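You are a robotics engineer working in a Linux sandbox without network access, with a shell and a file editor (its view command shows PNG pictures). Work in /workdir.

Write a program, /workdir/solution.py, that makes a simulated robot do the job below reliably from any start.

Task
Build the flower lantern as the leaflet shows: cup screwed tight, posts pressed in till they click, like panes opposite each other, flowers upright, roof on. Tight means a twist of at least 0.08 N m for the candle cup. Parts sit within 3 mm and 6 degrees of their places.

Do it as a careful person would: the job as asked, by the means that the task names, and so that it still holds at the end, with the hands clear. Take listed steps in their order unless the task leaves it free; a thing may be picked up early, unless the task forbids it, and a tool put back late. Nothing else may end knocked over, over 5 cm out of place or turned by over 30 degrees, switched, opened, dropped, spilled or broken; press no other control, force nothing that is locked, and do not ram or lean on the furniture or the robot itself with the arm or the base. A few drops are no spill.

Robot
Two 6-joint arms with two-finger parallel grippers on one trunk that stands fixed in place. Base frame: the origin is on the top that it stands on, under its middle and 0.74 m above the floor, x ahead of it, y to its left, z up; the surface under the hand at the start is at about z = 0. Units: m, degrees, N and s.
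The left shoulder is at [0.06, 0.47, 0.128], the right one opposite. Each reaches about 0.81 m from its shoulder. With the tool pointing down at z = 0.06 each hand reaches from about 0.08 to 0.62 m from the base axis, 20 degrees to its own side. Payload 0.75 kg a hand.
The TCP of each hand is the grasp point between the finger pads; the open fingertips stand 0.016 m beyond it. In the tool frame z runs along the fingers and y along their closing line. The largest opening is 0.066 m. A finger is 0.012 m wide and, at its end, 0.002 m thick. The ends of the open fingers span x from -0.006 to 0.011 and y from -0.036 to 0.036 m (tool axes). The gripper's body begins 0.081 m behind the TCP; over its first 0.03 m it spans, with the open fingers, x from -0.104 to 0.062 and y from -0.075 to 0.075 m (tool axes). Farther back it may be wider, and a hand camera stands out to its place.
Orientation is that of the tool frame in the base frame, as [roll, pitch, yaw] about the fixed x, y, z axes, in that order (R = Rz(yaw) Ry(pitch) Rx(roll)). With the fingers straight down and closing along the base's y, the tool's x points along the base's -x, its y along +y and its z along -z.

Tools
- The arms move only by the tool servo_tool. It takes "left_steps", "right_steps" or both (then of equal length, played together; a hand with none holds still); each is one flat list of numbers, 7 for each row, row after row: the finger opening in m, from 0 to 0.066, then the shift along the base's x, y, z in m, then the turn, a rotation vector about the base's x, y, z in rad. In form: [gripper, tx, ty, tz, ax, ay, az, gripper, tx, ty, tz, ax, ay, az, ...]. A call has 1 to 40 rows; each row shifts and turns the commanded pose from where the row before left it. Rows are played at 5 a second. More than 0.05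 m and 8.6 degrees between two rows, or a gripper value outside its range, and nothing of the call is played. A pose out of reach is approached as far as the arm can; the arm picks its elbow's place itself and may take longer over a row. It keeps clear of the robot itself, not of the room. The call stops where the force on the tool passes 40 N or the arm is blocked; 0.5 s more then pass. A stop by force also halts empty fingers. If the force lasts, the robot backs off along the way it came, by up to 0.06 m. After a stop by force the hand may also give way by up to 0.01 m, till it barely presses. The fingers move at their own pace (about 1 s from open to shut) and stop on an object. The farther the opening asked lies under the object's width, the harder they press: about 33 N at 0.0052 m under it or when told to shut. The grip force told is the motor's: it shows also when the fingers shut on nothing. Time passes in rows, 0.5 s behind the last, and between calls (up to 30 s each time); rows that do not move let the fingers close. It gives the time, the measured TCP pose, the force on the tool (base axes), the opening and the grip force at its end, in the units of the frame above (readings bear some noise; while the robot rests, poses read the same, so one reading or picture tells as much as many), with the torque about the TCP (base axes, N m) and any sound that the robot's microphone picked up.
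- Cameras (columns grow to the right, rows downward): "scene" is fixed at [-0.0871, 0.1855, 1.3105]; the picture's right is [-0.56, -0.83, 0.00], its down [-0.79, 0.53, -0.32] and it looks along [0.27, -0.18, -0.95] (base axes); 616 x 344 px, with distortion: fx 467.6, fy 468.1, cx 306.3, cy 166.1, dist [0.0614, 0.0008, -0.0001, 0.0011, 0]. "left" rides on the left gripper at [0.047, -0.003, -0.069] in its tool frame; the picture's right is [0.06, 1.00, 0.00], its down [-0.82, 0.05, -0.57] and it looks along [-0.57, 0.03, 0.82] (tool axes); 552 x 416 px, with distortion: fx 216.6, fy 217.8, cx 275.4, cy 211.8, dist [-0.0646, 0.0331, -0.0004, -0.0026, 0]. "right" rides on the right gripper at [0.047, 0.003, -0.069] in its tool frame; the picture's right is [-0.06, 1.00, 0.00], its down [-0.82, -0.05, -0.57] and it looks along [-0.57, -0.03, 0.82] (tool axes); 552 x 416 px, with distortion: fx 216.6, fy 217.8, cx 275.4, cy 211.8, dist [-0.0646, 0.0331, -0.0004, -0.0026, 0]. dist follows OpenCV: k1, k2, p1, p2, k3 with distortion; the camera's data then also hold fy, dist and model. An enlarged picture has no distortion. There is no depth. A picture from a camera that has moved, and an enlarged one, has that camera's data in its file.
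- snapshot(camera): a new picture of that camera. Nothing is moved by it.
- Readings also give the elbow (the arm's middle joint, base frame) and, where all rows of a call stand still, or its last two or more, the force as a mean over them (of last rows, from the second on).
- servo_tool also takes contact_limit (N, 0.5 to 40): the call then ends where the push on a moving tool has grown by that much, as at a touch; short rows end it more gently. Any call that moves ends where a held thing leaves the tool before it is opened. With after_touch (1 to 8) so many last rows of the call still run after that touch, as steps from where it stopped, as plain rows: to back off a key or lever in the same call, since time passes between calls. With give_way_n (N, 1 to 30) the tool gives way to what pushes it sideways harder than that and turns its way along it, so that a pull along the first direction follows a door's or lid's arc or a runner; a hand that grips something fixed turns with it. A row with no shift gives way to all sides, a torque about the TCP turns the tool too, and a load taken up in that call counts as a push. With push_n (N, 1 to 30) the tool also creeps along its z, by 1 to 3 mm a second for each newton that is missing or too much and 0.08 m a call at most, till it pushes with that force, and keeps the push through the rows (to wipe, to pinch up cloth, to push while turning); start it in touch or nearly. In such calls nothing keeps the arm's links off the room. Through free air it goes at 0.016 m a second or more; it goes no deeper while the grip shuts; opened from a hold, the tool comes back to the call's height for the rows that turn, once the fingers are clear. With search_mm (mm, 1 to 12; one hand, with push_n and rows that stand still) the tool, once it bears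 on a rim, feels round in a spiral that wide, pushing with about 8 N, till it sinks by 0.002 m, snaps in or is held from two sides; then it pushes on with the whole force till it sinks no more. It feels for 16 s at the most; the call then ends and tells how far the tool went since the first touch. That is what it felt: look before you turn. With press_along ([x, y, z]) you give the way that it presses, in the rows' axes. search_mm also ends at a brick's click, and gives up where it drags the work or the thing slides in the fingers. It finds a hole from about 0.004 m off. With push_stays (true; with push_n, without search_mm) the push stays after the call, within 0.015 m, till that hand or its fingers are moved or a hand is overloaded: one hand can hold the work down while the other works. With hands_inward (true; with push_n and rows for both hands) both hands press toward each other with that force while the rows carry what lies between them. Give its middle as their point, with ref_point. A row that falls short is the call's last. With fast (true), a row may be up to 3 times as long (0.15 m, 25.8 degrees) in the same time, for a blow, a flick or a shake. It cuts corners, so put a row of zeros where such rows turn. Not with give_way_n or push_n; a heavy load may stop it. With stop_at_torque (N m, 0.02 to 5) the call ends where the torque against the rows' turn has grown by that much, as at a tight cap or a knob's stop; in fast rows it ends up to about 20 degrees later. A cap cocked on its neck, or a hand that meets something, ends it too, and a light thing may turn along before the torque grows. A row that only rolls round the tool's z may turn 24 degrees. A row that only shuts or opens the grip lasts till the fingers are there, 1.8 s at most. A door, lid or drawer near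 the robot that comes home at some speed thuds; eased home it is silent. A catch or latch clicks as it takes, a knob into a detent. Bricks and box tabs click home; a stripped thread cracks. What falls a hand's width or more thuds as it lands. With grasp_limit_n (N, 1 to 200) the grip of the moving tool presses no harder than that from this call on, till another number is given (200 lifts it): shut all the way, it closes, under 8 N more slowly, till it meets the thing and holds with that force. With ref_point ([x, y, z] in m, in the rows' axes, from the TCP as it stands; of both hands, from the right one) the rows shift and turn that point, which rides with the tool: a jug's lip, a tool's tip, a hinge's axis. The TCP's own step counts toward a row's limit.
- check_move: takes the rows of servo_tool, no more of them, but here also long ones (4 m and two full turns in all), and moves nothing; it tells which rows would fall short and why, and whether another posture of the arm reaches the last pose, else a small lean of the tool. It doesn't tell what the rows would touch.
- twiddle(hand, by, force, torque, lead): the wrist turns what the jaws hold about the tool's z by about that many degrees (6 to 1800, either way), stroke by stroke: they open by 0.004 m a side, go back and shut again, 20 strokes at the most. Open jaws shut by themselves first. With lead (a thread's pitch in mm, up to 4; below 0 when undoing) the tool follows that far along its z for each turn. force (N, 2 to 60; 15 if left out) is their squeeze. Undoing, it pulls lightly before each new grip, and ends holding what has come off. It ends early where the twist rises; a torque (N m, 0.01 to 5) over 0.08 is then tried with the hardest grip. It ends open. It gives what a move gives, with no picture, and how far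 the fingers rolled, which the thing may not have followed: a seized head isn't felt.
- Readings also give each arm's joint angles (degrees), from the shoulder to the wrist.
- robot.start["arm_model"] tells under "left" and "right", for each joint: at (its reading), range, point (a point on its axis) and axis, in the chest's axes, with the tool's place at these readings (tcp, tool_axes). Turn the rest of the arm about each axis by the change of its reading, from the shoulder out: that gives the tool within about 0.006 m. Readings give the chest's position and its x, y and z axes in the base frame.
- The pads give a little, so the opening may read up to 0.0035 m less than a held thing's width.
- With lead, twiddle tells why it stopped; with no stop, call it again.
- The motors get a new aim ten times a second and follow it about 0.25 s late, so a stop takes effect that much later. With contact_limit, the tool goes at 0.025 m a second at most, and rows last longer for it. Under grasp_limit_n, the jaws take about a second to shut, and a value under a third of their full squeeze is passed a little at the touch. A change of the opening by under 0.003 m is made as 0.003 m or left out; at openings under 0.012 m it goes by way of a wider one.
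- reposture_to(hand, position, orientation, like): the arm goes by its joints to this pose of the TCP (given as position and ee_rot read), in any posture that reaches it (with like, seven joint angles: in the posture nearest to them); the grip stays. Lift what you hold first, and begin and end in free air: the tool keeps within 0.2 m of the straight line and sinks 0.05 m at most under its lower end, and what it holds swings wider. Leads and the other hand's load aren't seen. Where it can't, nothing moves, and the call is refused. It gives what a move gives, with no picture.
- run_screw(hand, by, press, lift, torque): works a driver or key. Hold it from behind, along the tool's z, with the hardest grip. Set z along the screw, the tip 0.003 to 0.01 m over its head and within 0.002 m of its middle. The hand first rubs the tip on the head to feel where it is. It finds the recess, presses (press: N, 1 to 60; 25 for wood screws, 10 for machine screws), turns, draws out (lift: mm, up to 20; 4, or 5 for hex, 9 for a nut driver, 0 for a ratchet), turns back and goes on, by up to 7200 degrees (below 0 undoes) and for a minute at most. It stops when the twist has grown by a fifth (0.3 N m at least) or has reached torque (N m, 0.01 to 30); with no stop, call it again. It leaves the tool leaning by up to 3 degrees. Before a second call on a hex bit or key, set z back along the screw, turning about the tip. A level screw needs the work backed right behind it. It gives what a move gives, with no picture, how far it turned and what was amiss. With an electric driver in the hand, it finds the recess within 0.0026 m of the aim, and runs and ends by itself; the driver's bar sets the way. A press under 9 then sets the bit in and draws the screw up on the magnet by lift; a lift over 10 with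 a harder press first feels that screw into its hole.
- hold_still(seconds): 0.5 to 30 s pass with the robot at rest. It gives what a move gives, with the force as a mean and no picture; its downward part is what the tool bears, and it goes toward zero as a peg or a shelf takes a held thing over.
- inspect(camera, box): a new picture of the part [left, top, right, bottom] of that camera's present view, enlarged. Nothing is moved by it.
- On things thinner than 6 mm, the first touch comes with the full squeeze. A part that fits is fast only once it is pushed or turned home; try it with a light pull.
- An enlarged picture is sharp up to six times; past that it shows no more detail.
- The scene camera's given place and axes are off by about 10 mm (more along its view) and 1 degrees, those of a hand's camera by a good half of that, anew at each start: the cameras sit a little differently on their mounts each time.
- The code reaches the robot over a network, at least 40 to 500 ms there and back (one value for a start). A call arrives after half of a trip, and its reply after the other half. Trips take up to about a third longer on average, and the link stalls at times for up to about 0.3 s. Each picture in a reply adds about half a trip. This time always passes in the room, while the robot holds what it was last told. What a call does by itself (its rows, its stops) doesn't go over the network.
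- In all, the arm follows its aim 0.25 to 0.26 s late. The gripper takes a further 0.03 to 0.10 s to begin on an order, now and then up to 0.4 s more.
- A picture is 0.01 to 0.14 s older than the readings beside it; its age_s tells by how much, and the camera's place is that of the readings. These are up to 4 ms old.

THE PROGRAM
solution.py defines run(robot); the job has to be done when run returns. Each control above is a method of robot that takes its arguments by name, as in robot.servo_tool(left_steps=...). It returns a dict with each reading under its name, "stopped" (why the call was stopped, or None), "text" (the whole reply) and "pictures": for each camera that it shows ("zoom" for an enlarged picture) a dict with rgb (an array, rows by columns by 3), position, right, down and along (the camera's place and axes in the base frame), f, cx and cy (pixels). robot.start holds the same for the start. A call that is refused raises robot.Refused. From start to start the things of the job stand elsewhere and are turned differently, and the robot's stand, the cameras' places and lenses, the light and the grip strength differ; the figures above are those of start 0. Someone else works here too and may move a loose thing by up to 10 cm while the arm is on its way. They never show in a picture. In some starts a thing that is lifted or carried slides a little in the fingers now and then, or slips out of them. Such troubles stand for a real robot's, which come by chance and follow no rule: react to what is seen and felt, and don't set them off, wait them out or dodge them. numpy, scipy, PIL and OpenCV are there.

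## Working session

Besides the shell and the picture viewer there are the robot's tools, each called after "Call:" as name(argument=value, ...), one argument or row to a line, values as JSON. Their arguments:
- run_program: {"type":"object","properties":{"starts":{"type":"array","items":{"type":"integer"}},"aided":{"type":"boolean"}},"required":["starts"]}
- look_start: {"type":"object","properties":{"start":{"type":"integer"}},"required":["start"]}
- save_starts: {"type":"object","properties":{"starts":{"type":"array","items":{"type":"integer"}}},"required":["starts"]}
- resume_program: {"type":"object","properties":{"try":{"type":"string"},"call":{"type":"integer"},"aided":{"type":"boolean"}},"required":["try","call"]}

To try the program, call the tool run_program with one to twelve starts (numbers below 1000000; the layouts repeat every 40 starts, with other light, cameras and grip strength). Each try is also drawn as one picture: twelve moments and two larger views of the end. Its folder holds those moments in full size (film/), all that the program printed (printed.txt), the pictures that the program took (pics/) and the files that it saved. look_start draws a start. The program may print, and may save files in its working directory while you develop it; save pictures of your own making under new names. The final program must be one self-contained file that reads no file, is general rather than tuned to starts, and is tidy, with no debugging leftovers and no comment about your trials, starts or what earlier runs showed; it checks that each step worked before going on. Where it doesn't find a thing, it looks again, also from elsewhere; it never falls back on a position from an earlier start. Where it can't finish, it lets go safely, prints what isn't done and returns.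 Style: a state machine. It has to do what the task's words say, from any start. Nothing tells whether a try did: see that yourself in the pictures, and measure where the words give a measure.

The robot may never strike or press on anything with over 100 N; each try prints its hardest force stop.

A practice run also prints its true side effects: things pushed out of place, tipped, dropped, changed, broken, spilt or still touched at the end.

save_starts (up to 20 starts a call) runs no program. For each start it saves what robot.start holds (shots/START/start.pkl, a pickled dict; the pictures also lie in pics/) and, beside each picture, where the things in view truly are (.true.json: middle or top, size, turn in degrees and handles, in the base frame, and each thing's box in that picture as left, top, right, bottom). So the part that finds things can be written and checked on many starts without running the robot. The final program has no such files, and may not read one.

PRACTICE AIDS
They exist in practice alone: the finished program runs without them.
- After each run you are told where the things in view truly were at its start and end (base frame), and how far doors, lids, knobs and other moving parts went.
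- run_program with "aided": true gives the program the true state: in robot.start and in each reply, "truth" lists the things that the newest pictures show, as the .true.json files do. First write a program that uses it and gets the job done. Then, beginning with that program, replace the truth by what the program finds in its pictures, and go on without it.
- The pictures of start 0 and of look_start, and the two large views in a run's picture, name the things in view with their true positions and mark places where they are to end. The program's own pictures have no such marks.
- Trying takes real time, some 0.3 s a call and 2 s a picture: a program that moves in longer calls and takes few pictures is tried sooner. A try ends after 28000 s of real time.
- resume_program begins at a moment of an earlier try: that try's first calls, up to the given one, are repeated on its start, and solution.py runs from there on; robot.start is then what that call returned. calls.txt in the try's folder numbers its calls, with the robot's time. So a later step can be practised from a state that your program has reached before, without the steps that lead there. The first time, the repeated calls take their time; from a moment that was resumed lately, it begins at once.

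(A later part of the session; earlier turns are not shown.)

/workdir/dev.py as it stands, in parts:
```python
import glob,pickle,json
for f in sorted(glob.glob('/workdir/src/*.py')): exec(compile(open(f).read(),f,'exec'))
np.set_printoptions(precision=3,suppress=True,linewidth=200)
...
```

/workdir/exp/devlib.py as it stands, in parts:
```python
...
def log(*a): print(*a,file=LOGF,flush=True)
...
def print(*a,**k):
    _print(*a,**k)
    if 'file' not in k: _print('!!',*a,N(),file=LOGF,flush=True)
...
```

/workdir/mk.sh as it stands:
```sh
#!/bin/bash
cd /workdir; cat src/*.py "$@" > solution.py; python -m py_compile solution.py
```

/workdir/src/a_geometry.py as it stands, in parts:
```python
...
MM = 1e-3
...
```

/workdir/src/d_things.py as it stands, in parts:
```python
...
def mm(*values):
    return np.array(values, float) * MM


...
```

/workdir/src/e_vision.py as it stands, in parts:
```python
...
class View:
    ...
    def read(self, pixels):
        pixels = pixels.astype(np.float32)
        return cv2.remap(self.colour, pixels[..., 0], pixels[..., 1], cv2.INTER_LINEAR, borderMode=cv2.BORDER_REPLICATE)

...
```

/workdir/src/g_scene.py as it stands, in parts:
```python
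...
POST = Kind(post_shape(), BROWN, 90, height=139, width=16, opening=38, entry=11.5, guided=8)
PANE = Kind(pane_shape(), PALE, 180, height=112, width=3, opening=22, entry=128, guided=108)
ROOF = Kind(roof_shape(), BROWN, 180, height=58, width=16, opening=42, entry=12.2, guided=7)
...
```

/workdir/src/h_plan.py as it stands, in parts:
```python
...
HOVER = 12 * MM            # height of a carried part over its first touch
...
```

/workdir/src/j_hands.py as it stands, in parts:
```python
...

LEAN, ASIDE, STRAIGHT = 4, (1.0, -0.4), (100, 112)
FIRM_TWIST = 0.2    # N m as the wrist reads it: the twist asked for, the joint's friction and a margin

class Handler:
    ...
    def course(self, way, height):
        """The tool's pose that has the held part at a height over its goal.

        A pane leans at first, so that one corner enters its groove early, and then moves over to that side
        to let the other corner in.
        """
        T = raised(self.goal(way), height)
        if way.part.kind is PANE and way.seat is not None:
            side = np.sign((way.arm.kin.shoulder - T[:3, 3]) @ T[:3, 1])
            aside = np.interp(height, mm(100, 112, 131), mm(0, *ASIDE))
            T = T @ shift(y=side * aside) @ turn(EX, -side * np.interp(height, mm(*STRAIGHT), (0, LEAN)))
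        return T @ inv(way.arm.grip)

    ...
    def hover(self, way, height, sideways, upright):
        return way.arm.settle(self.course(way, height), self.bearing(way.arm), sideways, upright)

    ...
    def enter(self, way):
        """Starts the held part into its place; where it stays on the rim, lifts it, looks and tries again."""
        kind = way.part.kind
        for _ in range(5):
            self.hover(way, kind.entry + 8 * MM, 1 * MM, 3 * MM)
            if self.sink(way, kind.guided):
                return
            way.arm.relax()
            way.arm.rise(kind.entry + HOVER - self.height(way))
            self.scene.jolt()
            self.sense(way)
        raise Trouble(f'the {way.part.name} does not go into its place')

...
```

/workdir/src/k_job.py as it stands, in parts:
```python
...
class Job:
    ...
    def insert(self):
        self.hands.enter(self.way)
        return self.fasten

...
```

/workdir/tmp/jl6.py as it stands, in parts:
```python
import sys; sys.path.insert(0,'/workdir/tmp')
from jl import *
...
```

```bash
cd /workdir && for s in runs/019_start*; do awk -v s=$s '/== fetch/{k=$4} /^> insert/{i=1} /^> press/{i=0} i&&k=="post"&&/  sink/&&/False/{print substr(s,10),$0}' $s/log.txt; done | cut -c1-330; cat runs/019_start*/log.txt | grep "^   press" | awk '{print $(NF-3),$(NF-2),$(NF-1),$NF}' | paste - - | column -t; cat runs/019_start*/log.txt | grep -c LOW;  cat runs/019_start*/log.txt | grep LOW | awk '{print $2,$(NF-2),$NF}' | sort -k2 | head -20 | paste - - - -; cat runs/019_start*/log.txt | grep "^RESULT" | tr -d '[],' | awk '{for(i=0;i<6;i++){v=$(NF-5+i); if(v<0)v=-v; if(v>m[$2,i])m[$2,i]=v}; k[$2]} END{for(n in k) print n,m[n,0],m[n,1],m[n,2],m[n,3],m[n,4],m[n,5]}'
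```

```text
start11    sink #92 False 0.1,1.1,12.9|2 1.2,-0.1,10.1|5 1.8,-1.1,10.0|7 1.5,-0.2,10.1|-0 1.3,0.5,10.1|4 1.5,0.0,10.1|5 1.3,-0.1,10.1|3 0.9,0.7,10.0|9 (8)
start13    sink #252 False -0.1,-1.0,19.5|3 -0.6,0.1,17.1|2 -1.4,1.7,13.3|4 -0.1,-0.3,11.6|10 1.3,-2.1,11.4|13 1.3,-2.2,11.5|12 (6)
start25    sink #101 False 0.1,0.7,19.7|-1 0.6,0.1,9.5|3 0.7,0.2,9.5|4 1.2,0.0,9.5|4 0.6,0.6,11.4|-2 0.7,-0.3,13.3|-0 -0.5,-0.0,9.6|-2 0.7,-3.3,9.2|8 0.1,-1.7,9.2|5 0.2,-1.7,9.2|10 (10)
start25    sink #122 False 0.6,0.2,20.9|1 -1.2,-0.3,21.7|-3 -1.4,-0.3,24.5|-2 -0.1,-0.9,27.1|-3 -0.3,-1.4,24.7|-4 -0.3,-1.6,24.6|2 1.2,0.5,19.9|-2 -0.4,0.7,9.0|5 -0.2,-0.7,9.0|7 -0.2,-1.3,8.9|7 (10)
start25    sink #147 False 0.8,-0.5,21.4|1 -0.8,-0.4,23.9|-1 0.5,-1.5,24.9|-0 -1.2,0.4,25.1|-3 0.4,0.7,24.3|-3 0.9,0.3,21.5|-0 2.7,-0.7,20.5|1 0.6,-0.1,16.9|2 -0.9,-0.1,9.4|4 -1.3,-1.9,9.2|6 -1.5,-2.2,8.9|5 -1.3,-2.4,8.9|9 (12)
start3    sink #140 False 1.3,0.3,18.6|2 3.2,1.6,14.2|3 3.1,0.2,11.6|9 3.1,-0.2,11.6|10 2.3,-1.5,11.5|11 (5)
start7    sink #110 False 0.3,-1.2,16.0|2 -0.1,-1.1,13.8|-2 -0.5,-0.4,11.7|2 -0.4,-0.3,11.6|-0 0.5,-0.9,11.5|1 0.4,-0.6,11.5|-2 -1.4,-0.9,11.6|-2 -1.1,-0.7,11.6|0 0.4,1.0,11.4|-3 1.0,0.2,11.3|2 2.4,-2.0,11.2|8 (11)
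start7    sink #139 False -0.6,-1.0,21.3|2 -1.8,-1.3,22.4|-3 -1.2,-1.4,23.7|-2 1.4,0.6,24.5|-2 1.6,0.1,24.6|2 -1.8,-0.9,17.4|-3 0.3,-1.6,11.1|7 0.3,-1.5,11.2|6 0.0,-1.3,11.0|4 -0.7,0.1,11.4|1 -0.7,1.3,11.2|5 -0.1,-0.6,11.2|4 0.7,-1.6,10.9|12 (13)
4
heather 0.45 59	heather 0.51 43	heather 0.52 68	heather 0.54 69
heather 0.5 1.5 0.7 0.2 0.3 0.2
post 1.3 0.5 1.1 0.2 0.5 0.9
lavender 0.5 2.0 0.9 0.5 0.3 0.3bash: column: command not found
```

```bash
cd /workdir && sed -n '/== fetch/,/RESULT/p' runs/019_start25/log.txt | head -32 | cut -c1-300; cat runs/019_start*/log.txt | grep "^   press" | awk '{print $(NF-2),$(NF-1),$NF}' | paste - - - 
```

```text
== fetch #60 post left direct cost 2.6 tilt 40 short 0
   calib #65 l 1.0/0.3 642/681 pl 0.00 [-0.1, -0.3, -0.1]
   measure post #65 [-0.0, -0.1, 0.4, -0.1, 0.0, 0.1] sup 0.91 n 233
   picked #68 gap 15.1 grip 32.7
> carry #70 t 152.7
   hover #75 True 2.6,-0.7,16.3|2 -1.3,0.7,19.9|-2 (2)
   calib #81 l 1.3/0.1 239/279 r 1.3/0.1 502/566 pl 0.86 [0.0, -0.0, 0.0]
   measure post #81 [3.3, -2.9, -2.4, -1.3, -1.7, 0.8] sup 0.83 n 499
   hover #83 True -1.6,-1.3,28.4|-2 -1.4,0.5,23.8|1 (2)
   calib #89 l 0.5/0.1 242/281 r 0.8/0.1 512/564 pl 0.91 [0.0, -0.0, -0.0]
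   measure post #89 [0.2, 0.7, 0.1, 0.2, -0.1, 0.2] sup 0.85 n 503
> insert #89 t 184.0
   hover #91 True -0.1,1.1,9.7|4 -0.0,0.6,21.1|-1 (2)
   sink #101 False 0.1,0.7,19.7|-1 0.6,0.1,9.5|3 0.7,0.2,9.5|4 1.2,0.0,9.5|4 0.6,0.6,11.4|-2 0.7,-0.3,13.3|-0 -0.5,-0.0,9.6|-2 0.7,-3.3,9.2|8 0.1,-1.7,9.2|5 0.2,-1.7,9.2|10 (10)
   calib #109 l 0.3/0.1 248/288 r 0.4/0.1 512/564 pl 0.88 [0.0, -0.1, 0.0]
   measure post #109 [-3.3, 5.4, 0.7, 2.8, 1.8, -0.2] sup 0.80 n 566
   hover #112 True -0.0,1.4,9.8|1 0.6,0.1,20.9|2 (3)
   sink #122 False 0.6,0.2,20.9|1 -1.2,-0.3,21.7|-3 -1.4,-0.3,24.5|-2 -0.1,-0.9,27.1|-3 -0.3,-1.4,24.7|-4 -0.3,-1.6,24.6|2 1.2,0.5,19.9|-2 -0.4,0.7,9.0|5 -0.2,-0.7,9.0|7 -0.2,-1.3,8.9|7 (10)
   calib #130 l 0.2/0.1 272/323 r 0.3/0.1 508/562 pl 0.87 [0.1, -0.0, -0.0]
   measure post #130 [-1.8, 5.7, 0.7, 3.3, 0.8, 0.1] sup 0.78 n 596
   hover #135 True 0.7,0.8,20.2|1 -0.1,0.2,20.6|-2 (5)
   sink #147 False 0.8,-0.5,21.4|1 -0.8,-0.4,23.9|-1 0.5,-1.5,24.9|-0 -1.2,0.4,25.1|-3 0.4,0.7,24.3|-3 0.9,0.3,21.5|-0 2.7,-0.7,20.5|1 0.6,-0.1,16.9|2 -0.9,-0.1,9.4|4 -1.3,-1.9,9.2|6 -1.5,-2.2,8.9|5 -1.3,-2.4,8.9|9 (12)
   calib #157 l 0.2/0.0 300/412 r 0.3/0.0 515/576 pl 0.77 [0.1, -0.0, -0.0]
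   measure post #157 [0.2, 6.0, 1.9, 3.1, -0.0, 0.6] sup 0.80 n 622
   hover #160 True -1.0,-0.1,13.4|-1 0.2,-0.5,20.9|-0 (3)
   sink #173 True 1.6,1.2,19.9|-3 1.5,0.1,20.7|1 -2.1,-0.2,21.0|-0 -1.3,-0.7,21.4|-0 0.9,0.5,20.8|-0 0.8,-0.4,20.6|-0 0.8,-2.5,21.0|2 -2.0,1.9,15.0|-2 2.5,-0.3,13.4|3 1.3,-1.3,13.0|1 0.3,-0.4,10.8|2 -0.0,0.0,10.0|5 -0.6,1.0,4.1|2 (13)
> press #173 t 259.7
    #186 servo_tool  [('heard', 'snap')]
   press #186 None 0.4,0.5,2.3|5 0.0,-0.4,0.2|6 0.2,-1.6,0.2|8 0.3,-1.4,-0.1|4 0.0,-1.2,-0.1|6 -0.1,-1.4,-0.1|7 0.2,-1.9,-0.2|12 0.4,-2.3,-0.4|13 0.3,-1.4,-0.3|14 0.2,-0.8,-0.4|14 0.1,-0.5,-0.4|14 -0.1,-0.3,-0.3|15 -0.2,-0.4,-1.2|15 (13)
> check #186 t 271.8
   calib #195 l 0.2/0.0 459/579 r 0.2/0.0 513/567 pl 0.79 [0.1, -0.0, -0.0]
   measure post #195 [0.2, 0.6, 0.5, 0.3, -0.3, -0.7] sup 0.94 n 795
1.3,-0.1,0.2|9 0.9,-0.7,-0.9|18 (10)	0.4,-0.9,0.7|4 -0.0,-1.1,-0.2|16 (8)	0.7,-0.3,0.7|24 0.9,-0.5,-1.3|28 (13)
1.4,-2.9,0.6|19 0.1,-1.0,-0.5|22 (8)	-0.1,-0.6,1.3|11 0.7,-1.7,0.3|14 (11)	0.5,-0.8,1.0|12 0.1,-1.6,-0.2|18 (8)
0.8,-1.4,0.3|12 0.7,-0.9,-0.3|11 (6)	-0.0,-0.9,0.7|16 -0.5,-0.7,-0.4|14 (9)	-0.4,-1.1,0.2|21 -0.5,-0.9,-0.3|22 (22)
0.7,-0.2,0.4|5 0.6,-0.7,-0.6|11 (6)	0.6,1.0,0.5|10 0.3,-0.1,-0.3|10 (7)	-0.7,0.8,1.1|15 0.4,-1.2,0.0|19 (11)
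-0.2,1.0,0.2|12 0.5,0.4,-0.6|17 (11)	0.6,-1.4,0.3|18 0.4,-0.4,-0.4|16 (10)	1.1,-0.2,1.1|10 0.6,-0.1,0.1|12 (8)
0.3,-2.2,0.8|17 0.1,-0.8,-0.0|18 (7)	-0.1,-0.3,-0.3|15 -0.2,-0.4,-1.2|15 (13)	0.0,-0.8,0.5|13 0.2,-1.7,-0.4|17 (13)
0.7,-0.6,2.4|6 1.1,-1.3,1.5|16 (7)	1.0,-2.5,1.0|9 0.0,-2.2,-0.4|10 (9)	-0.0,0.1,-0.0|15 0.3,-0.4,-0.8|21 (14)
0.6,-1.8,0.4|12 1.0,-1.9,-0.5|18 (10)	1.2,-0.8,0.9|11 1.5,-1.4,-0.1|12 (5)	0.4,-0.0,0.9|23 -0.3,-0.4,-1.0|27 (12)
-0.5,0.1,1.6|12 -0.1,-0.1,0.8|13 (12)	0.1,-1.6,0.5|9 0.5,-2.4,-0.6|16 (9)	1.3,-0.2,1.1|7 0.6,-0.4,0.1|12 (7)
1.4,-2.4,0.9|18 1.1,-1.3,-0.2|17 (10)	-0.2,-1.0,-1.8|19 -0.1,-1.0,-2.9|21 (17)	0.5,-0.4,-0.2|20 0.5,-1.1,-1.7|24 (17)
1.2,-0.5,0.8|6 0.7,-0.6,-0.1|14 (8)	0.3,-1.5,0.8|7 0.6,-0.5,0.0|13 (4)	
```

```bash
cd /workdir && cat > tmp/ed.py <<'E'
def sub(f,a,b):
    f='/workdir/src/'+f+'.py' if '/' not in f else f
    s=open(f).read(); assert s.count(a)==1,(f,a,s.count(a)); open(f,'w').write(s.replace(a,b))
def between(f,a,b,new):
    f='/workdir/src/'+f+'.py'; s=open(f).read(); i=s.index(a); j=s.index(b,i); open(f,'w').write(s[:i]+new+s[j:])
E
python - <<'E'
import sys; sys.path.insert(0,'/workdir/tmp')
from ed import *
sub('j_hands',"LEAN, ASIDE, STRAIGHT = 4, (1.0, -0.4), (100, 112)\n","")
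sub('j_hands',"mm(0, *ASIDE)","mm(0, 0.7, -0.4)")
sub('j_hands',"np.interp(height, mm(*STRAIGHT), (0, LEAN))","np.interp(height, mm(100, 112), (0, 3.5))")
sub('j_hands',"self.hover(way, kind.entry + 8 * MM, 1 * MM, 3 * MM)","self.hover(way, kind.entry + HOVER, 1.2 * MM, 4 * MM)")
sub('g_scene',"entry=128, guided=108","entry=130, guided=105")
E
cat > tmp/sum.py <<'E'
import sys,glob,re
for d in sorted(glob.glob(f'/workdir/runs/{sys.argv[1]}_start*'),key=lambda d:int(d.split('start')[1])):
    L=open(d+'/log.txt').read().split('\n'); out=[]; ins=False
    for l in L:
        if l.startswith('== fetch'): w=l.split(); out.append(' '+{'cup':'U','candle':'C','post':'P','lavender':'L','heather':'H','roof':'R'}[w[3]]+('l' if ' left ' in l else 'r')+('' if 'direct' in l else '~'))
        if l.startswith('> '): ins=l.startswith('> insert')
        if ins and l.startswith('   sink') and 'False' in l: out.append('x')
        if l.startswith('   stroke'): out.append('.')
        if l.startswith('   twist'): out.append('(%s)'%l.split()[1])
        if l.startswith('!! Setback'): out.append('!')
        if 'Traceback' in l: out.append(' CRASH')
    print(d.split('start')[1].rjust(3),''.join(out),'OK' if any('is built' in l for l in L) else 'FAIL',L[-2] if len(L)>1 else '')
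E
./mk.sh exp/devlib.py
```

```text
(no output)
```

```bash
cd /workdir && ls && wc -l src/*.py solution.py && cat mk.sh && cat exp/devlib.py && cat tmp/sum.py
```

```text
__pycache__
dev.py
exp
mk.sh
pics
runs
shots
solution.py
src
start0
tmp
   142 src/a_geometry.py
    75 src/b_kinematics.py
   176 src/c_shapes.py
   131 src/d_things.py
   253 src/e_vision.py
   240 src/f_arm.py
   220 src/g_scene.py
   230 src/h_plan.py
   246 src/i_finder.py
   230 src/j_hands.py
   229 src/k_job.py
  2258 solution.py
  4430 total
#!/bin/bash
cd /workdir; cat src/*.py "$@" > solution.py; python -m py_compile solution.py


# ---------------------------------------------------------------- DEV
import pickle,time,copy,traceback
np.set_printoptions(precision=2,suppress=True,linewidth=200)
T0=time.time()
LOGF=open('log.txt','w'); R=[None]
def log(*a): print(*a,file=LOGF,flush=True)
def N(): return '#%d'%len(R[0].calls)
def six(T): return (as_six(T)*[1e3,1e3,1e3,57.3,57.3,57.3]).round(1).tolist()
class Rec:
    def __init__(s,robot): s.r=robot; s.start=robot.start; s.Refused=robot.Refused; s.calls=[]; s.last=robot.start
    def __getattr__(s,name):
        def f(**k):
            try: r=getattr(s.r,name)(**k)
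            except s.Refused as e: s.calls.append((name,k,dict(refused=str(e),pictures={}))); raise
            c=dict(r); c['pictures']={n:{a:b for a,b in p.items() if a!='rgb'} for n,p in r.get('pictures',{}).items()}
            s.calls.append((name,k,c))
            if 'time' in r and 'left_position' in r: s.last=r
            extra=[(a,b) for a,b in r.items() if a in('heard',) or 'reach' in a or 'short' in a]
            if r.get('stopped') or extra: log('   ',N(),name,'STOP '+str(r.get('stopped'))[:200] if r.get('stopped') else '',str(extra)[:150])
            return r
        return f
    def save(s): pickle.dump((s.start,s.calls),open('calls.pkl','wb')); pickle.dump(STATES,open('states.pkl','wb')); log('cpu',round(time.process_time()),'wall',round(time.time()-T0))
def wrap(cls,name,after=None,before=None):
    f=getattr(cls,name)
    @functools.wraps(f)
    def g(s,*a,**k):
        if before: before(s,*a,**k)
        r=f(s,*a,**k)
        if after: after(r,s,*a,**k)
        return r
    setattr(cls,name,g)
TRACE=[None,None,[]]
def _trace(r,s,*a,**k):
    if TRACE[0] is not None and s.held:
        o=inv(TRACE[1].goal(TRACE[0]))@s.tool@s.grip; TRACE[2].append('%.1f,%.1f,%.1f|%.0f'%(*(o[:3,3]*1e3),s.push))
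wrap(Arm,'play',_trace)
def traced(name):
    f=getattr(Handler,name)
    def g(s,way,*a,**k):
        TRACE[:]=[way,s,[]]; r='exc'
        try: r=f(s,way,*a,**k); return r
        finally: log('  ',name,N(),r,' '.join(TRACE[2][-2 if name=='hover' else 0:]),'(%d)'%len(TRACE[2])); TRACE[0]=None
    setattr(Handler,name,g)
for n in('sink','press','hover'): traced(n)
QUIET=[0]
def quiet(cls,name):
    f=getattr(cls,name)
    def g(*a,**k):
        QUIET[0]+=1
        try: return f(*a,**k)
        finally: QUIET[0]-=1
    setattr(cls,name,g)
quiet(Finder,'best_fit'); quiet(Finder,'find_lantern'); quiet(Finder,'survey')
_measure=Scene.measure
def measure(s,part,views,cov,T=None,tries=1500):
    T0=part.T if T is None else T; b=_measure(s,part,views,cov,T,tries)
    if not QUIET[0] and (tries!=400 or b.support<0.55): log('   measure' if tries!=400 else '   LOW',getattr(part,'name','lantern'),N(),six(inv(T0)@b.T),'sup %.2f n %.0f'%(b.support,b.count))
    return b
Scene.measure=measure
wrap(Scene,'calibrate',lambda f,s,*a,**k:QUIET[0] or log('   calib',N(),*['%s %.1f/%.1f %d/%d'%(e.arm.hand[0],apart(p,e.T)[0]*1e3,apart(p,e.T)[1],*f.seen_by(e)) for e,p in zip(f.free[:-1],f.prior)],'pl %.2f'%f.support.get(s.lantern,0),[six(inv(s.board.T)@s.lantern.T)[i] for i in(0,1,5)]))
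wrap(Finder,'best_fit',lambda b,s,p,*a:log('   found',p.name,N(),b and '%s tilt %.0f sup %.2f/%d score %.2f'%(b.T[:3,3]*1e3,angle(b.T[:3,2],EZ),b.support,b.count,b.score)))
wrap(Finder,'survey',lambda v,s,*a:log('survey',six(s.scene.board.T),[len(a.sightings) for a in s.scene.arms],''.join(p.name[0] for p in s.scene.parts[4:8])))
wrap(Finder,'wick_evidence',lambda r,*a:log('   wick %.2f'%r))
wrap(Handler,'tighten',lambda r,*a:log('   twist',r))
wrap(Handler,'screw_stroke',lambda r,s,w:log('   stroke',N(),r,'z %.1f'%(w.part.T[2,3]*1e3-30.4),'push',w.arm.push,'twist',w.arm.twist,'gap %.1f'%(w.arm.gap*1e3)))
wrap(Handler,'pick',lambda r,s,w:log('   picked',N(),'gap %.1f'%(w.arm.gap*1e3),'grip',R[0].last[w.arm.hand+'_grasp_force']))
wrap(Scene,'set_seat',before=lambda s,p,seat:log('RESULT',p.name,N(),six(inv(s.lantern.T@seat)@p.T)))
for n in('survey','search','carry','set_down','insert','screw','press','lower','check','finish','recover','give_up'): wrap(Job,n,before=lambda s,n=n:log('>',n,N(),'t',R[0].last['time']))
wrap(Job,'fetch',before=lambda s:log('== fetch',N(),s.way.part.name,s.way.arm.hand,'direct' if s.way.seat is not None else 'rest','cost %.1f tilt %.0f short %.0f'%(s.way.cost,angle(s.way.grasp[:3,2],-EZ),s.way.short*1e3)))
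_print=print
def print(*a,**k):
    _print(*a,**k)
    if 'file' not in k: _print('!!',*a,N(),file=LOGF,flush=True)
STATES={}
def _state(s,arms,focus=None):
    STATES[len(R[0].calls)]=copy.deepcopy(dict(board=s.board.T,lantern=(s.lantern.T,s.lantern.cov),parts=[([CUP,CANDLE,POST,PANE,ROOF].index(p.kind),{k:v for k,v in p.__dict__.items() if k not in('kind','shape')}) for p in s.parts],
          arms=[dict({k:v for k,v in a.__dict__.items() if k not in('robot','kin','held','sightings')},held=None if a.held is None else s.parts.index(a.held)) for a in s.arms],args=([s.arms.index(a) for a in arms],focus)))
    for v,a in zip(STATES[len(R[0].calls)]['arms'],s.arms): v['sightings']=list(a.sightings)
wrap(Scene,'shoot',before=_state)
def run(robot):
    R[0]=robot=Rec(robot)
    try: Job(robot).run()
    except Exception: log(traceback.format_exc()); raise
    finally: robot.save()
import sys,glob,re
for d in sorted(glob.glob(f'/workdir/runs/{sys.argv[1]}_start*'),key=lambda d:int(d.split('start')[1])):
    L=open(d+'/log.txt').read().split('\n'); out=[]; ins=False
    for l in L:
        if l.startswith('== fetch'): w=l.split(); out.append(' '+{'cup':'U','candle':'C','post':'P','lavender':'L','heather':'H','roof':'R'}[w[3]]+('l' if ' left ' in l else 'r')+('' if 'direct' in l else '~'))
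        if l.startswith('> '): ins=l.startswith('> insert')
        if ins and l.startswith('   sink') and 'False' in l: out.append('x')
        if l.startswith('   stroke'): out.append('.')
        if l.startswith('   twist'): out.append('(%s)'%l.split()[1])
        if l.startswith('!! Setback'): out.append('!')
        if 'Traceback' in l: out.append(' CRASH')
    print(d.split('start')[1].rjust(3),''.join(out),'OK' if any('is built' in l for l in L) else 'FAIL',L[-2] if len(L)>1 else '')
```

```bash
cd /workdir && cat src/j_hands.py src/k_job.py
```

```text
# ---------------------------------------------------------------- handling

FIRM_TWIST = 0.2    # N m as the wrist reads it: the twist asked for, the joint's friction and a margin


class Handler:
    """Picks parts up, carries them and sets them down, watched by both cameras."""

    def __init__(self, scene, planner):
        self.scene, self.planner = scene, planner

    def travel(self, arm, q, near=()):
        if q is None:
            raise Trouble(f'the {arm.hand} arm does not reach there')
        route = self.planner.route(arm, q, near)
        other = self.scene.other(arm)
        if route is None and not other.held:
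            aside = self.planner.route(other, self.planner.home(other))
            if aside:
                other.follow(aside)
                route = self.planner.route(arm, q, near)
        if route is None:
            raise Trouble(f'the {arm.hand} arm finds no free way')
        arm.follow(route)

    def park(self, arm):
        home = self.planner.home(arm)
        if np.abs(home - arm.q).max() > 3 * DEG:
            self.travel(arm, home)

    def watch(self, arm, points, busy=None, across=None):
        """Brings an empty hand to where it sees some points, or out of the way if there is no such place."""
        q = self.planner.lookout(arm, points, busy, across)
        arm.opening = OPEN
        self.travel(arm, self.planner.home(arm) if q is None else q)

    def locate(self, part, views):
        """Corrects the pose of a part that is not in a hand."""
        seen = self.scene.measure(part, views, part.cov)
        if seen.support < 0.5:
            part.lost = True
            raise Trouble(f'the {part.name} is not where it was')
        part.T = seen.T

    def pick(self, way):
        """Takes hold of a part, after a last look at it."""
        arm, part, kind = way.arm, way.part, way.part.kind
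        arm.opening = kind.opening
        self.travel(arm, arm.joints(backed(part.T @ way.grasp, APPROACH)), [part.T[:3, 3]])
        self.locate(part, self.scene.look([arm], kind.outline(part.T), doubted=part))
        self.scene.insist()
        T = part.T @ way.grasp
        arm.line(backed(T, APPROACH / 2))
        arm.settle(backed(T, APPROACH / 2), sideways=2.5 * MM, upright=4 * MM)
        arm.line(T, pace=8 * MM)
        arm.settle(T, [mm(0, 0, 10), mm(0, 0, -30)], sideways=1.3 * MM)
        arm.set_fingers(0.0)
        if not kind.fits(arm.gap):
            part.lost = True
            raise Trouble(f'the fingers missed the {part.name}')
        grip = inv(arm.tool) @ part.T
        grip[1, 3] -= apply(grip, apply(way.grasp, PAD))[1]
        arm.held, arm.grip, arm.heard, part.stored = part, grip, '', False

    def sense_grip(self, arm, views):
        """Measures how an arm holds its part.  Between the pads a part can mainly slide and swivel."""
        part, best = arm.held, None
        rolling = 4 if part.kind is ROOF else 1
        for slid in (1, 2.5, 6):
            doubt = spread(mm(2 * slid, 0.7, 2 * slid), np.array([rolling, 2.5 * slid, 1]))
            seen = self.scene.measure(part, views, spread_about(inv(arm.grip) @ shift(*PAD), doubt), tries=4000)
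            best = seen if best is None or seen.support > best.support + 0.03 else best
            if best.support > 0.72:
                break
        if best.support < 0.45:
            raise Trouble(f'the {part.name} is not seen in the hand')
        arm.grip = inv(arm.tool) @ best.T

    def bearing(self, arm):
        """The points of the held part that meet the lantern first, in the tool's frame."""
        points = {PANE: mm((0, -43, 0), (0, 43, 0)), ROOF: mm((48, 48, 0), (-48, -48, 0))}
        return apply(arm.grip, points.get(arm.held.kind, np.zeros((1, 3))))

    def goal(self, way):
        """The goal of a transfer; one on the lantern goes with the lantern."""
        return way.goal if way.seat is None else self.scene.lantern.T @ way.seat

    def height(self, way):
        """How far the held part's foot is above that of its goal."""
        return (way.arm.tool @ way.arm.grip)[2, 3] - self.goal(way)[2, 3]

    def course(self, way, height):
        """The tool's pose that has the held part at a height over its goal.

        A pane leans at first, so that one corner enters its groove early, and then moves over to that side
        to let the other corner in.
        """
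        T = raised(self.goal(way), height)
        if way.part.kind is PANE and way.seat is not None:
            side = np.sign((way.arm.kin.shoulder - T[:3, 3]) @ T[:3, 1])
            aside = np.interp(height, mm(100, 112, 131), mm(0, 0.7, -0.4))
            T = T @ shift(y=side * aside) @ turn(EX, -side * np.interp(height, mm(100, 112), (0, 3.5)))
        return T @ inv(way.arm.grip)

    def lead_to(self, way, height, pace=12 * MM):
        way.arm.line(self.course(way, height), pace)

    def sense(self, way):
        """Looks with both cameras at the held part and at its goal."""
        arm, kind = way.arm, way.part.kind
        entry = raised(self.goal(way), max(way.entry - 12 * MM, 0))
        focus = np.vstack([kind.outline(arm.tool @ arm.grip), kind.outline(entry)])
        views = self.scene.look([arm, self.scene.other(arm)], focus)
        self.scene.insist()
        self.sense_grip(arm, views)

    def hover(self, way, height, sideways, upright):
        return way.arm.settle(self.course(way, height), self.bearing(way.arm), sideways, upright)

    def carry_over(self, way, turned_view):
        """Brings the held part to just over its first touch, and measures how it lies in the hand."""
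        arm, height = way.arm, way.entry + HOVER
        over = raised(self.goal(way), height)
        across = unit((turn(EZ, turned_view) @ over @ way.grasp)[:3, 0] * (1, 1, 0))
        self.watch(self.scene.other(arm), way.part.kind.outline(over), way.postures() + [arm.q], across)
        self.travel(arm, arm.joints(self.course(way, height)))
        for _ in range(3):
            self.hover(way, height, 2 * MM, 4 * MM)
            before = arm.grip
            self.sense(way)
            distance, turned = apart(before, arm.grip)
            if distance < 3 * MM and turned < 3:
                break

    def sink(self, way, floor, pace=3 * MM, light=7.0, firm=15.0):
        """Lowers the held part to a height, in steps that keep it in line.  Tells whether it got there."""
        heights = []
        for _ in range(60):
            heights.append(self.height(way))
            stalled = len(heights) > 2 and heights[-3] - heights[-1] < 1 * MM
            if heights[-1] <= floor or way.arm.push > (light if stalled else firm):
                break
            self.lead_to(way, heights[-1] - min(pace, max(heights[-1] - floor, 3 * MM)))
        return heights[-1] <= floor

    def enter(self, way):
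        """Starts the held part into its place; where it stays on the rim, lifts it, looks and tries again."""
        kind = way.part.kind
        for _ in range(5):
            self.hover(way, kind.entry + HOVER, 1.2 * MM, 4 * MM)
            if self.sink(way, kind.guided):
                return
            way.arm.relax()
            way.arm.rise(kind.entry + HOVER - self.height(way))
            self.scene.jolt()
            self.sense(way)
        raise Trouble(f'the {way.part.name} does not go into its place')

    def press(self, way):
        """Presses a post till it clicks, or till it slides in the fingers."""
        arm = way.arm
        for _ in range(30):
            if 'snap' in arm.heard or arm.push > 35 or self.height(way) < -12 * MM:
                break
            self.lead_to(way, self.height(way) - 3 * MM)

    def screw_stroke(self, way):
        """Takes the cup anew and turns it clockwise as far as the wrist goes.  Tells whether it met resistance."""
        arm, cup, lantern = way.arm, way.part, self.scene.lantern
        self.let_go(arm)
        arm.roll(-160 - arm.q[5] / DEG * arm.kin.sense, pace=8, still=1)
        self.scene.jolt()
        self.locate(cup, self.scene.look([arm, self.scene.other(arm)], CUP.outline(cup.T), doubted=cup))
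        self.scene.insist()
        if not CUP.is_started(cup.T, self.goal(way)):
            raise Trouble('the cup is not on its stud')
        height = np.clip(cup.T[2, 3], PLINTH_TOP, PLINTH_TOP + 4 * MM)
        middle = apply(lantern.T, EZ * (height + 24 * MM))
        arm.settle(pose(frame(-EZ, arm.tool[:3, 1]), middle), sideways=0.7 * MM, upright=2.5 * MM)
        arm.set_fingers(0.0)
        arm.held, arm.grip = cup, inv(arm.tool) @ cup.T
        self.bear_down(arm, 5)
        for _ in range(4):
            if arm.roll(79, pace=2, stop_at_torque=0.1)['stopped'] or arm.twist > 0.2:
                return True
        return False

    def tighten(self, arm):
        """Turns the cup on by degrees till the wrist feels a twist well over the one asked.  Gives that twist."""
        self.bear_down(arm, 9)
        for _ in range(10):
            if arm.twist >= FIRM_TWIST:
                break
            arm.roll(0.8, pace=2)
        return arm.twist

    def let_go(self, arm):
        part = arm.held
        arm.relax()
        part.T, part.cov = arm.tool @ arm.grip, spread(2 * MM, 2)
        arm.set_fingers(part.kind.opening)
        arm.held = None

    def back_off(self, arm):
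        arm.line(backed(arm.tool, APPROACH + 5 * MM), pace=8 * MM)

    def lift_clear(self, way):
        """Raises the held part over all that it may be between."""
        arm = way.arm
        foot = way.part.kind.outline(arm.tool @ arm.grip)[:, 2].min()
        clear = self.goal(way)[2, 3] + way.entry + HOVER + 10 * MM
        arm.rise(max(clear - foot, 5 * MM))

    def bear_down(self, arm, force, steps=8):
        """Lowers the tool in small steps till it pushes with a force."""
        for _ in range(steps):
            if arm.push > force:
                break
            arm.line(raised(arm.tool, -3 * MM))

    def withdraw(self, arm, way):
        """Opens an empty hand, and draws it back if it is close to something."""
        arm.relax()
        arm.set_fingers(max(arm.opening, way.part.kind.opening if way and way.arm is arm else 0))
        obstacles = Obstacles([body for body in (self.scene.lantern, *self.scene.parts)
                               if body.T is not None and getattr(body, 'seat', None) is None])
        if obstacles.clearance(arm.balls(arm.q, arm.gap)) < 15 * MM:
            self.back_off(arm)


# ---------------------------------------------------------------- the job

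# The leaflet's steps in their order: the part, and its seat on the plinth.
STEPS = [('cup', shift(z=PLINTH_TOP)),
         ('candle', shift(z=PLINTH_TOP + 12.7 * MM)),
         *(('post', shift(x * PITCH, y * PITCH, 19 * MM)) for x, y in CORNERS),
         *(('lavender pane', shift(x * PITCH, 0, PLINTH_TOP)) for x in (1, -1)),
         *(('heather pane', shift(0, y * PITCH, PLINTH_TOP) @ turn(EZ, 90)) for y in (1, -1)),
         ('roof', shift(z=145.8 * MM))]


class Job:
    """The state machine.  Each state is a method that gives the next one, or None at the end."""

    MOST_SETBACKS = 9    # within one step

    def __init__(self, robot):
        self.robot, self.scene = robot, Scene(robot)
        self.planner = Planner(self.scene)
        self.finder, self.hands = Finder(self.scene, self.planner), Handler(self.scene, self.planner)
        self.steps = list(STEPS)
        self.surveyed, self.setbacks = False, 0
        self.way, self.carries, self.twist = None, 0, 0.0

    def run(self):
        state = self.survey
        while state:
            try:
                state = state()
            except (Trouble, self.robot.Refused) as trouble:
                print(f'Setback in "{state.__name__}": {trouble}')
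                self.setbacks += 1
                state = self.recover if self.setbacks <= self.MOST_SETBACKS else self.give_up
        print('Not done: ' + ', '.join(name for name, _ in self.steps) if self.steps else 'The lantern is built.')

    # -- looking

    def survey(self):
        views = self.finder.survey(self.setbacks)
        self.surveyed = True
        for part in self.scene.missing():
            self.finder.find(part, views)
        return self.choose

    def search(self):
        """Looks for what is lost from one lookout after the other, beginning near its last place."""
        scene, views = self.scene, []
        last = next((body.T[:3, 3] for body in scene.missing() if body.T is not None), scene.board.T[:3, 3])
        lookouts = [(arm, *lookout) for arm in scene.arms if not arm.held
                    for lookout in self.finder.lookouts(arm, self.setbacks + 1)]
        for arm, _, q in sorted(lookouts, key=lambda look: norm(look[1] - last) + norm(look[0].kin.shoulder - last)):
            self.hands.park(scene.other(arm))
            arm.opening = OPEN
            self.hands.travel(arm, q)
            views += scene.look([arm])
            for body in scene.missing() if len(views) > 2 else ():
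                self.finder.find(body, views)
            if not scene.missing():
                return self.choose
        scene.insist()

    def examine(self, part):
        """Looks at a loose part from near by, along it and across it."""
        arm = min(self.scene.arms, key=lambda arm: norm(arm.kin.shoulder - part.T[:3, 3]))
        self.hands.park(self.scene.other(arm))
        along, views = heading(part.T[:3, 2]) + 25 * self.setbacks, []
        points = part.kind.outline(part.T)
        for about in (along, along + 90):
            self.hands.watch(arm, points, across=turn(EZ, about)[:3, 0])
            views += self.scene.look([arm], points + 0.6 * (points - points.mean(0)), doubted=part)
        self.finder.examine(part, views)

    # -- one step

    def choose(self):
        """Plans the next transfer."""
        if not self.steps:
            return self.finish
        if self.scene.missing():
            return self.search
        if self.way and self.way.arm.held:
            return self.carry
        name, seat = self.steps[0]
        goal = self.scene.lantern.T @ seat
        parts = [part for part in self.scene.parts if part.name == name and part.seat is None]
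        parts = [part for part in parts if part.kind.is_started(part.T, goal)] or parts
        for part in parts:
            if not part.examined:
                self.examine(part)
        self.way, direct = self.planner.plan(parts, goal)
        if self.way is None:
            parts[0].examined = False
            raise Trouble(f'no hand can take the {name}')
        if direct:
            self.way.seat = inv(self.scene.lantern.T) @ self.way.goal
        return self.fetch

    def fetch(self):
        way = self.way
        self.hands.park(self.scene.other(way.arm))
        self.hands.pick(way)
        self.carries = 0
        if way.part.kind.is_started(way.part.T, way.goal):
            return self.fasten
        way.arm.rise(LIFT)
        return self.carry

    def carry(self):
        self.carries += 1
        self.hands.carry_over(self.way, turned_view=(0, 30, -30)[(self.carries - 1) % 3])
        return self.set_down if self.way.seat is None else self.insert

    def set_down(self):
        """Puts the part down on the way, to take it anew."""
        way = self.way
        self.hands.sink(way, -6 * MM)
        self.hands.let_go(way.arm)
        self.hands.back_off(way.arm)
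        return self.choose

    def insert(self):
        self.hands.enter(self.way)
        return self.fasten

    def fasten(self):
        return {CUP: self.screw, POST: self.press}.get(self.way.part.kind, self.lower)

    def screw(self):
        way = self.way
        self.hands.sink(way, 2 * MM)
        self.twist = 0.0
        for _ in range(8):
            if self.hands.screw_stroke(way):
                self.twist = self.hands.tighten(way.arm)
                if self.twist >= FIRM_TWIST:
                    break
        return self.check

    def press(self):
        self.hands.press(self.way)
        return self.check

    def lower(self):
        way = self.way
        self.hands.sink(way, way.short or -3 * MM, pace=8 * MM if way.part.kind is PANE else 3 * MM)
        return self.check

    def check(self):
        """Lets go, and sees whether the part sits as it should."""
        way, scene = self.way, self.scene
        arm, part, kind = way.arm, way.part, way.part.kind
        self.hands.let_go(arm)
        self.hands.back_off(arm)
        scene.jolt()
        dropped = raised(part.T, self.hands.goal(way)[2, 3] - part.T[2, 3])
        views = scene.look([arm, scene.other(arm)], kind.outline(self.hands.goal(way)), doubted=part)
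        fits = [scene.measure(part, views, part.cov, T) for T in (part.T, dropped)]
        part.T = max(fits, key=lambda seen: seen.support).T
        self.hands.locate(part, views)
        scene.insist()
        goal = self.hands.goal(way)
        if norm(part.T[:3, 3] - goal[:3, 3]) > 2.2 * MM or angle(part.T[:3, 2], EZ) > 4:
            raise Trouble(f'the {part.name} is not home')
        if kind is CUP and self.twist < FIRM_TWIST:
            raise Trouble('the cup is not tight')
        if kind is POST and 'snap' not in arm.heard:
            raise Trouble('the post has not clicked')
        if kind is CANDLE and self.finder.wick_evidence(part.T, views) < -0.1:
            part.examined = False
            raise Trouble('the wick is not up')
        scene.set_seat(part, way.seat)
        print(f'The {part.name} is in place.')
        self.steps.pop(0)
        self.way, self.setbacks = None, 0
        return self.choose

    def finish(self):
        for arm in self.scene.arms:
            self.hands.park(arm)

    # -- setbacks

    def recover(self):
        """Brings the hand that was at work into free air, with its part if it still has it."""
        if not self.surveyed:
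            return self.survey
        way = self.way
        if way and way.arm.held:
            arm, part = way.arm, way.part
            arm.relax()
            arm.set_fingers(0.0)
            if not part.kind.fits(arm.gap):
                arm.held, part.lost = None, True
            elif way.seat is not None and part.kind.is_started(arm.tool @ arm.grip, self.hands.goal(way)):
                return self.check
            else:
                self.hands.lift_clear(way)
                if self.carries >= 3:
                    self.way, self.carries = self.planner.way_back(way), 0
                return self.choose
        for arm in self.scene.arms:
            self.hands.withdraw(arm, way)
        return self.choose

    def give_up(self):
        """Sets down what is held and leaves the hands clear, as far as that can be done."""
        def set_down():
            self.hands.lift_clear(self.way)
            self.way = self.planner.way_back(self.way)
            self.hands.carry_over(self.way, 0)

        def let_go():
            self.hands.bear_down(self.way.arm, 11, steps=120)
            self.hands.let_go(self.way.arm)

        actions = [set_down, let_go] if self.way and self.way.arm.held else []
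        for arm in self.scene.arms if self.surveyed else ():
            actions += [functools.partial(self.hands.withdraw, arm, self.way), functools.partial(self.hands.park, arm)]
        for action in actions:
            try:
                action()
            except (Trouble, self.robot.Refused) as trouble:
                print(f'While giving up: {trouble}')


def run(robot):
    Job(robot).run()
```

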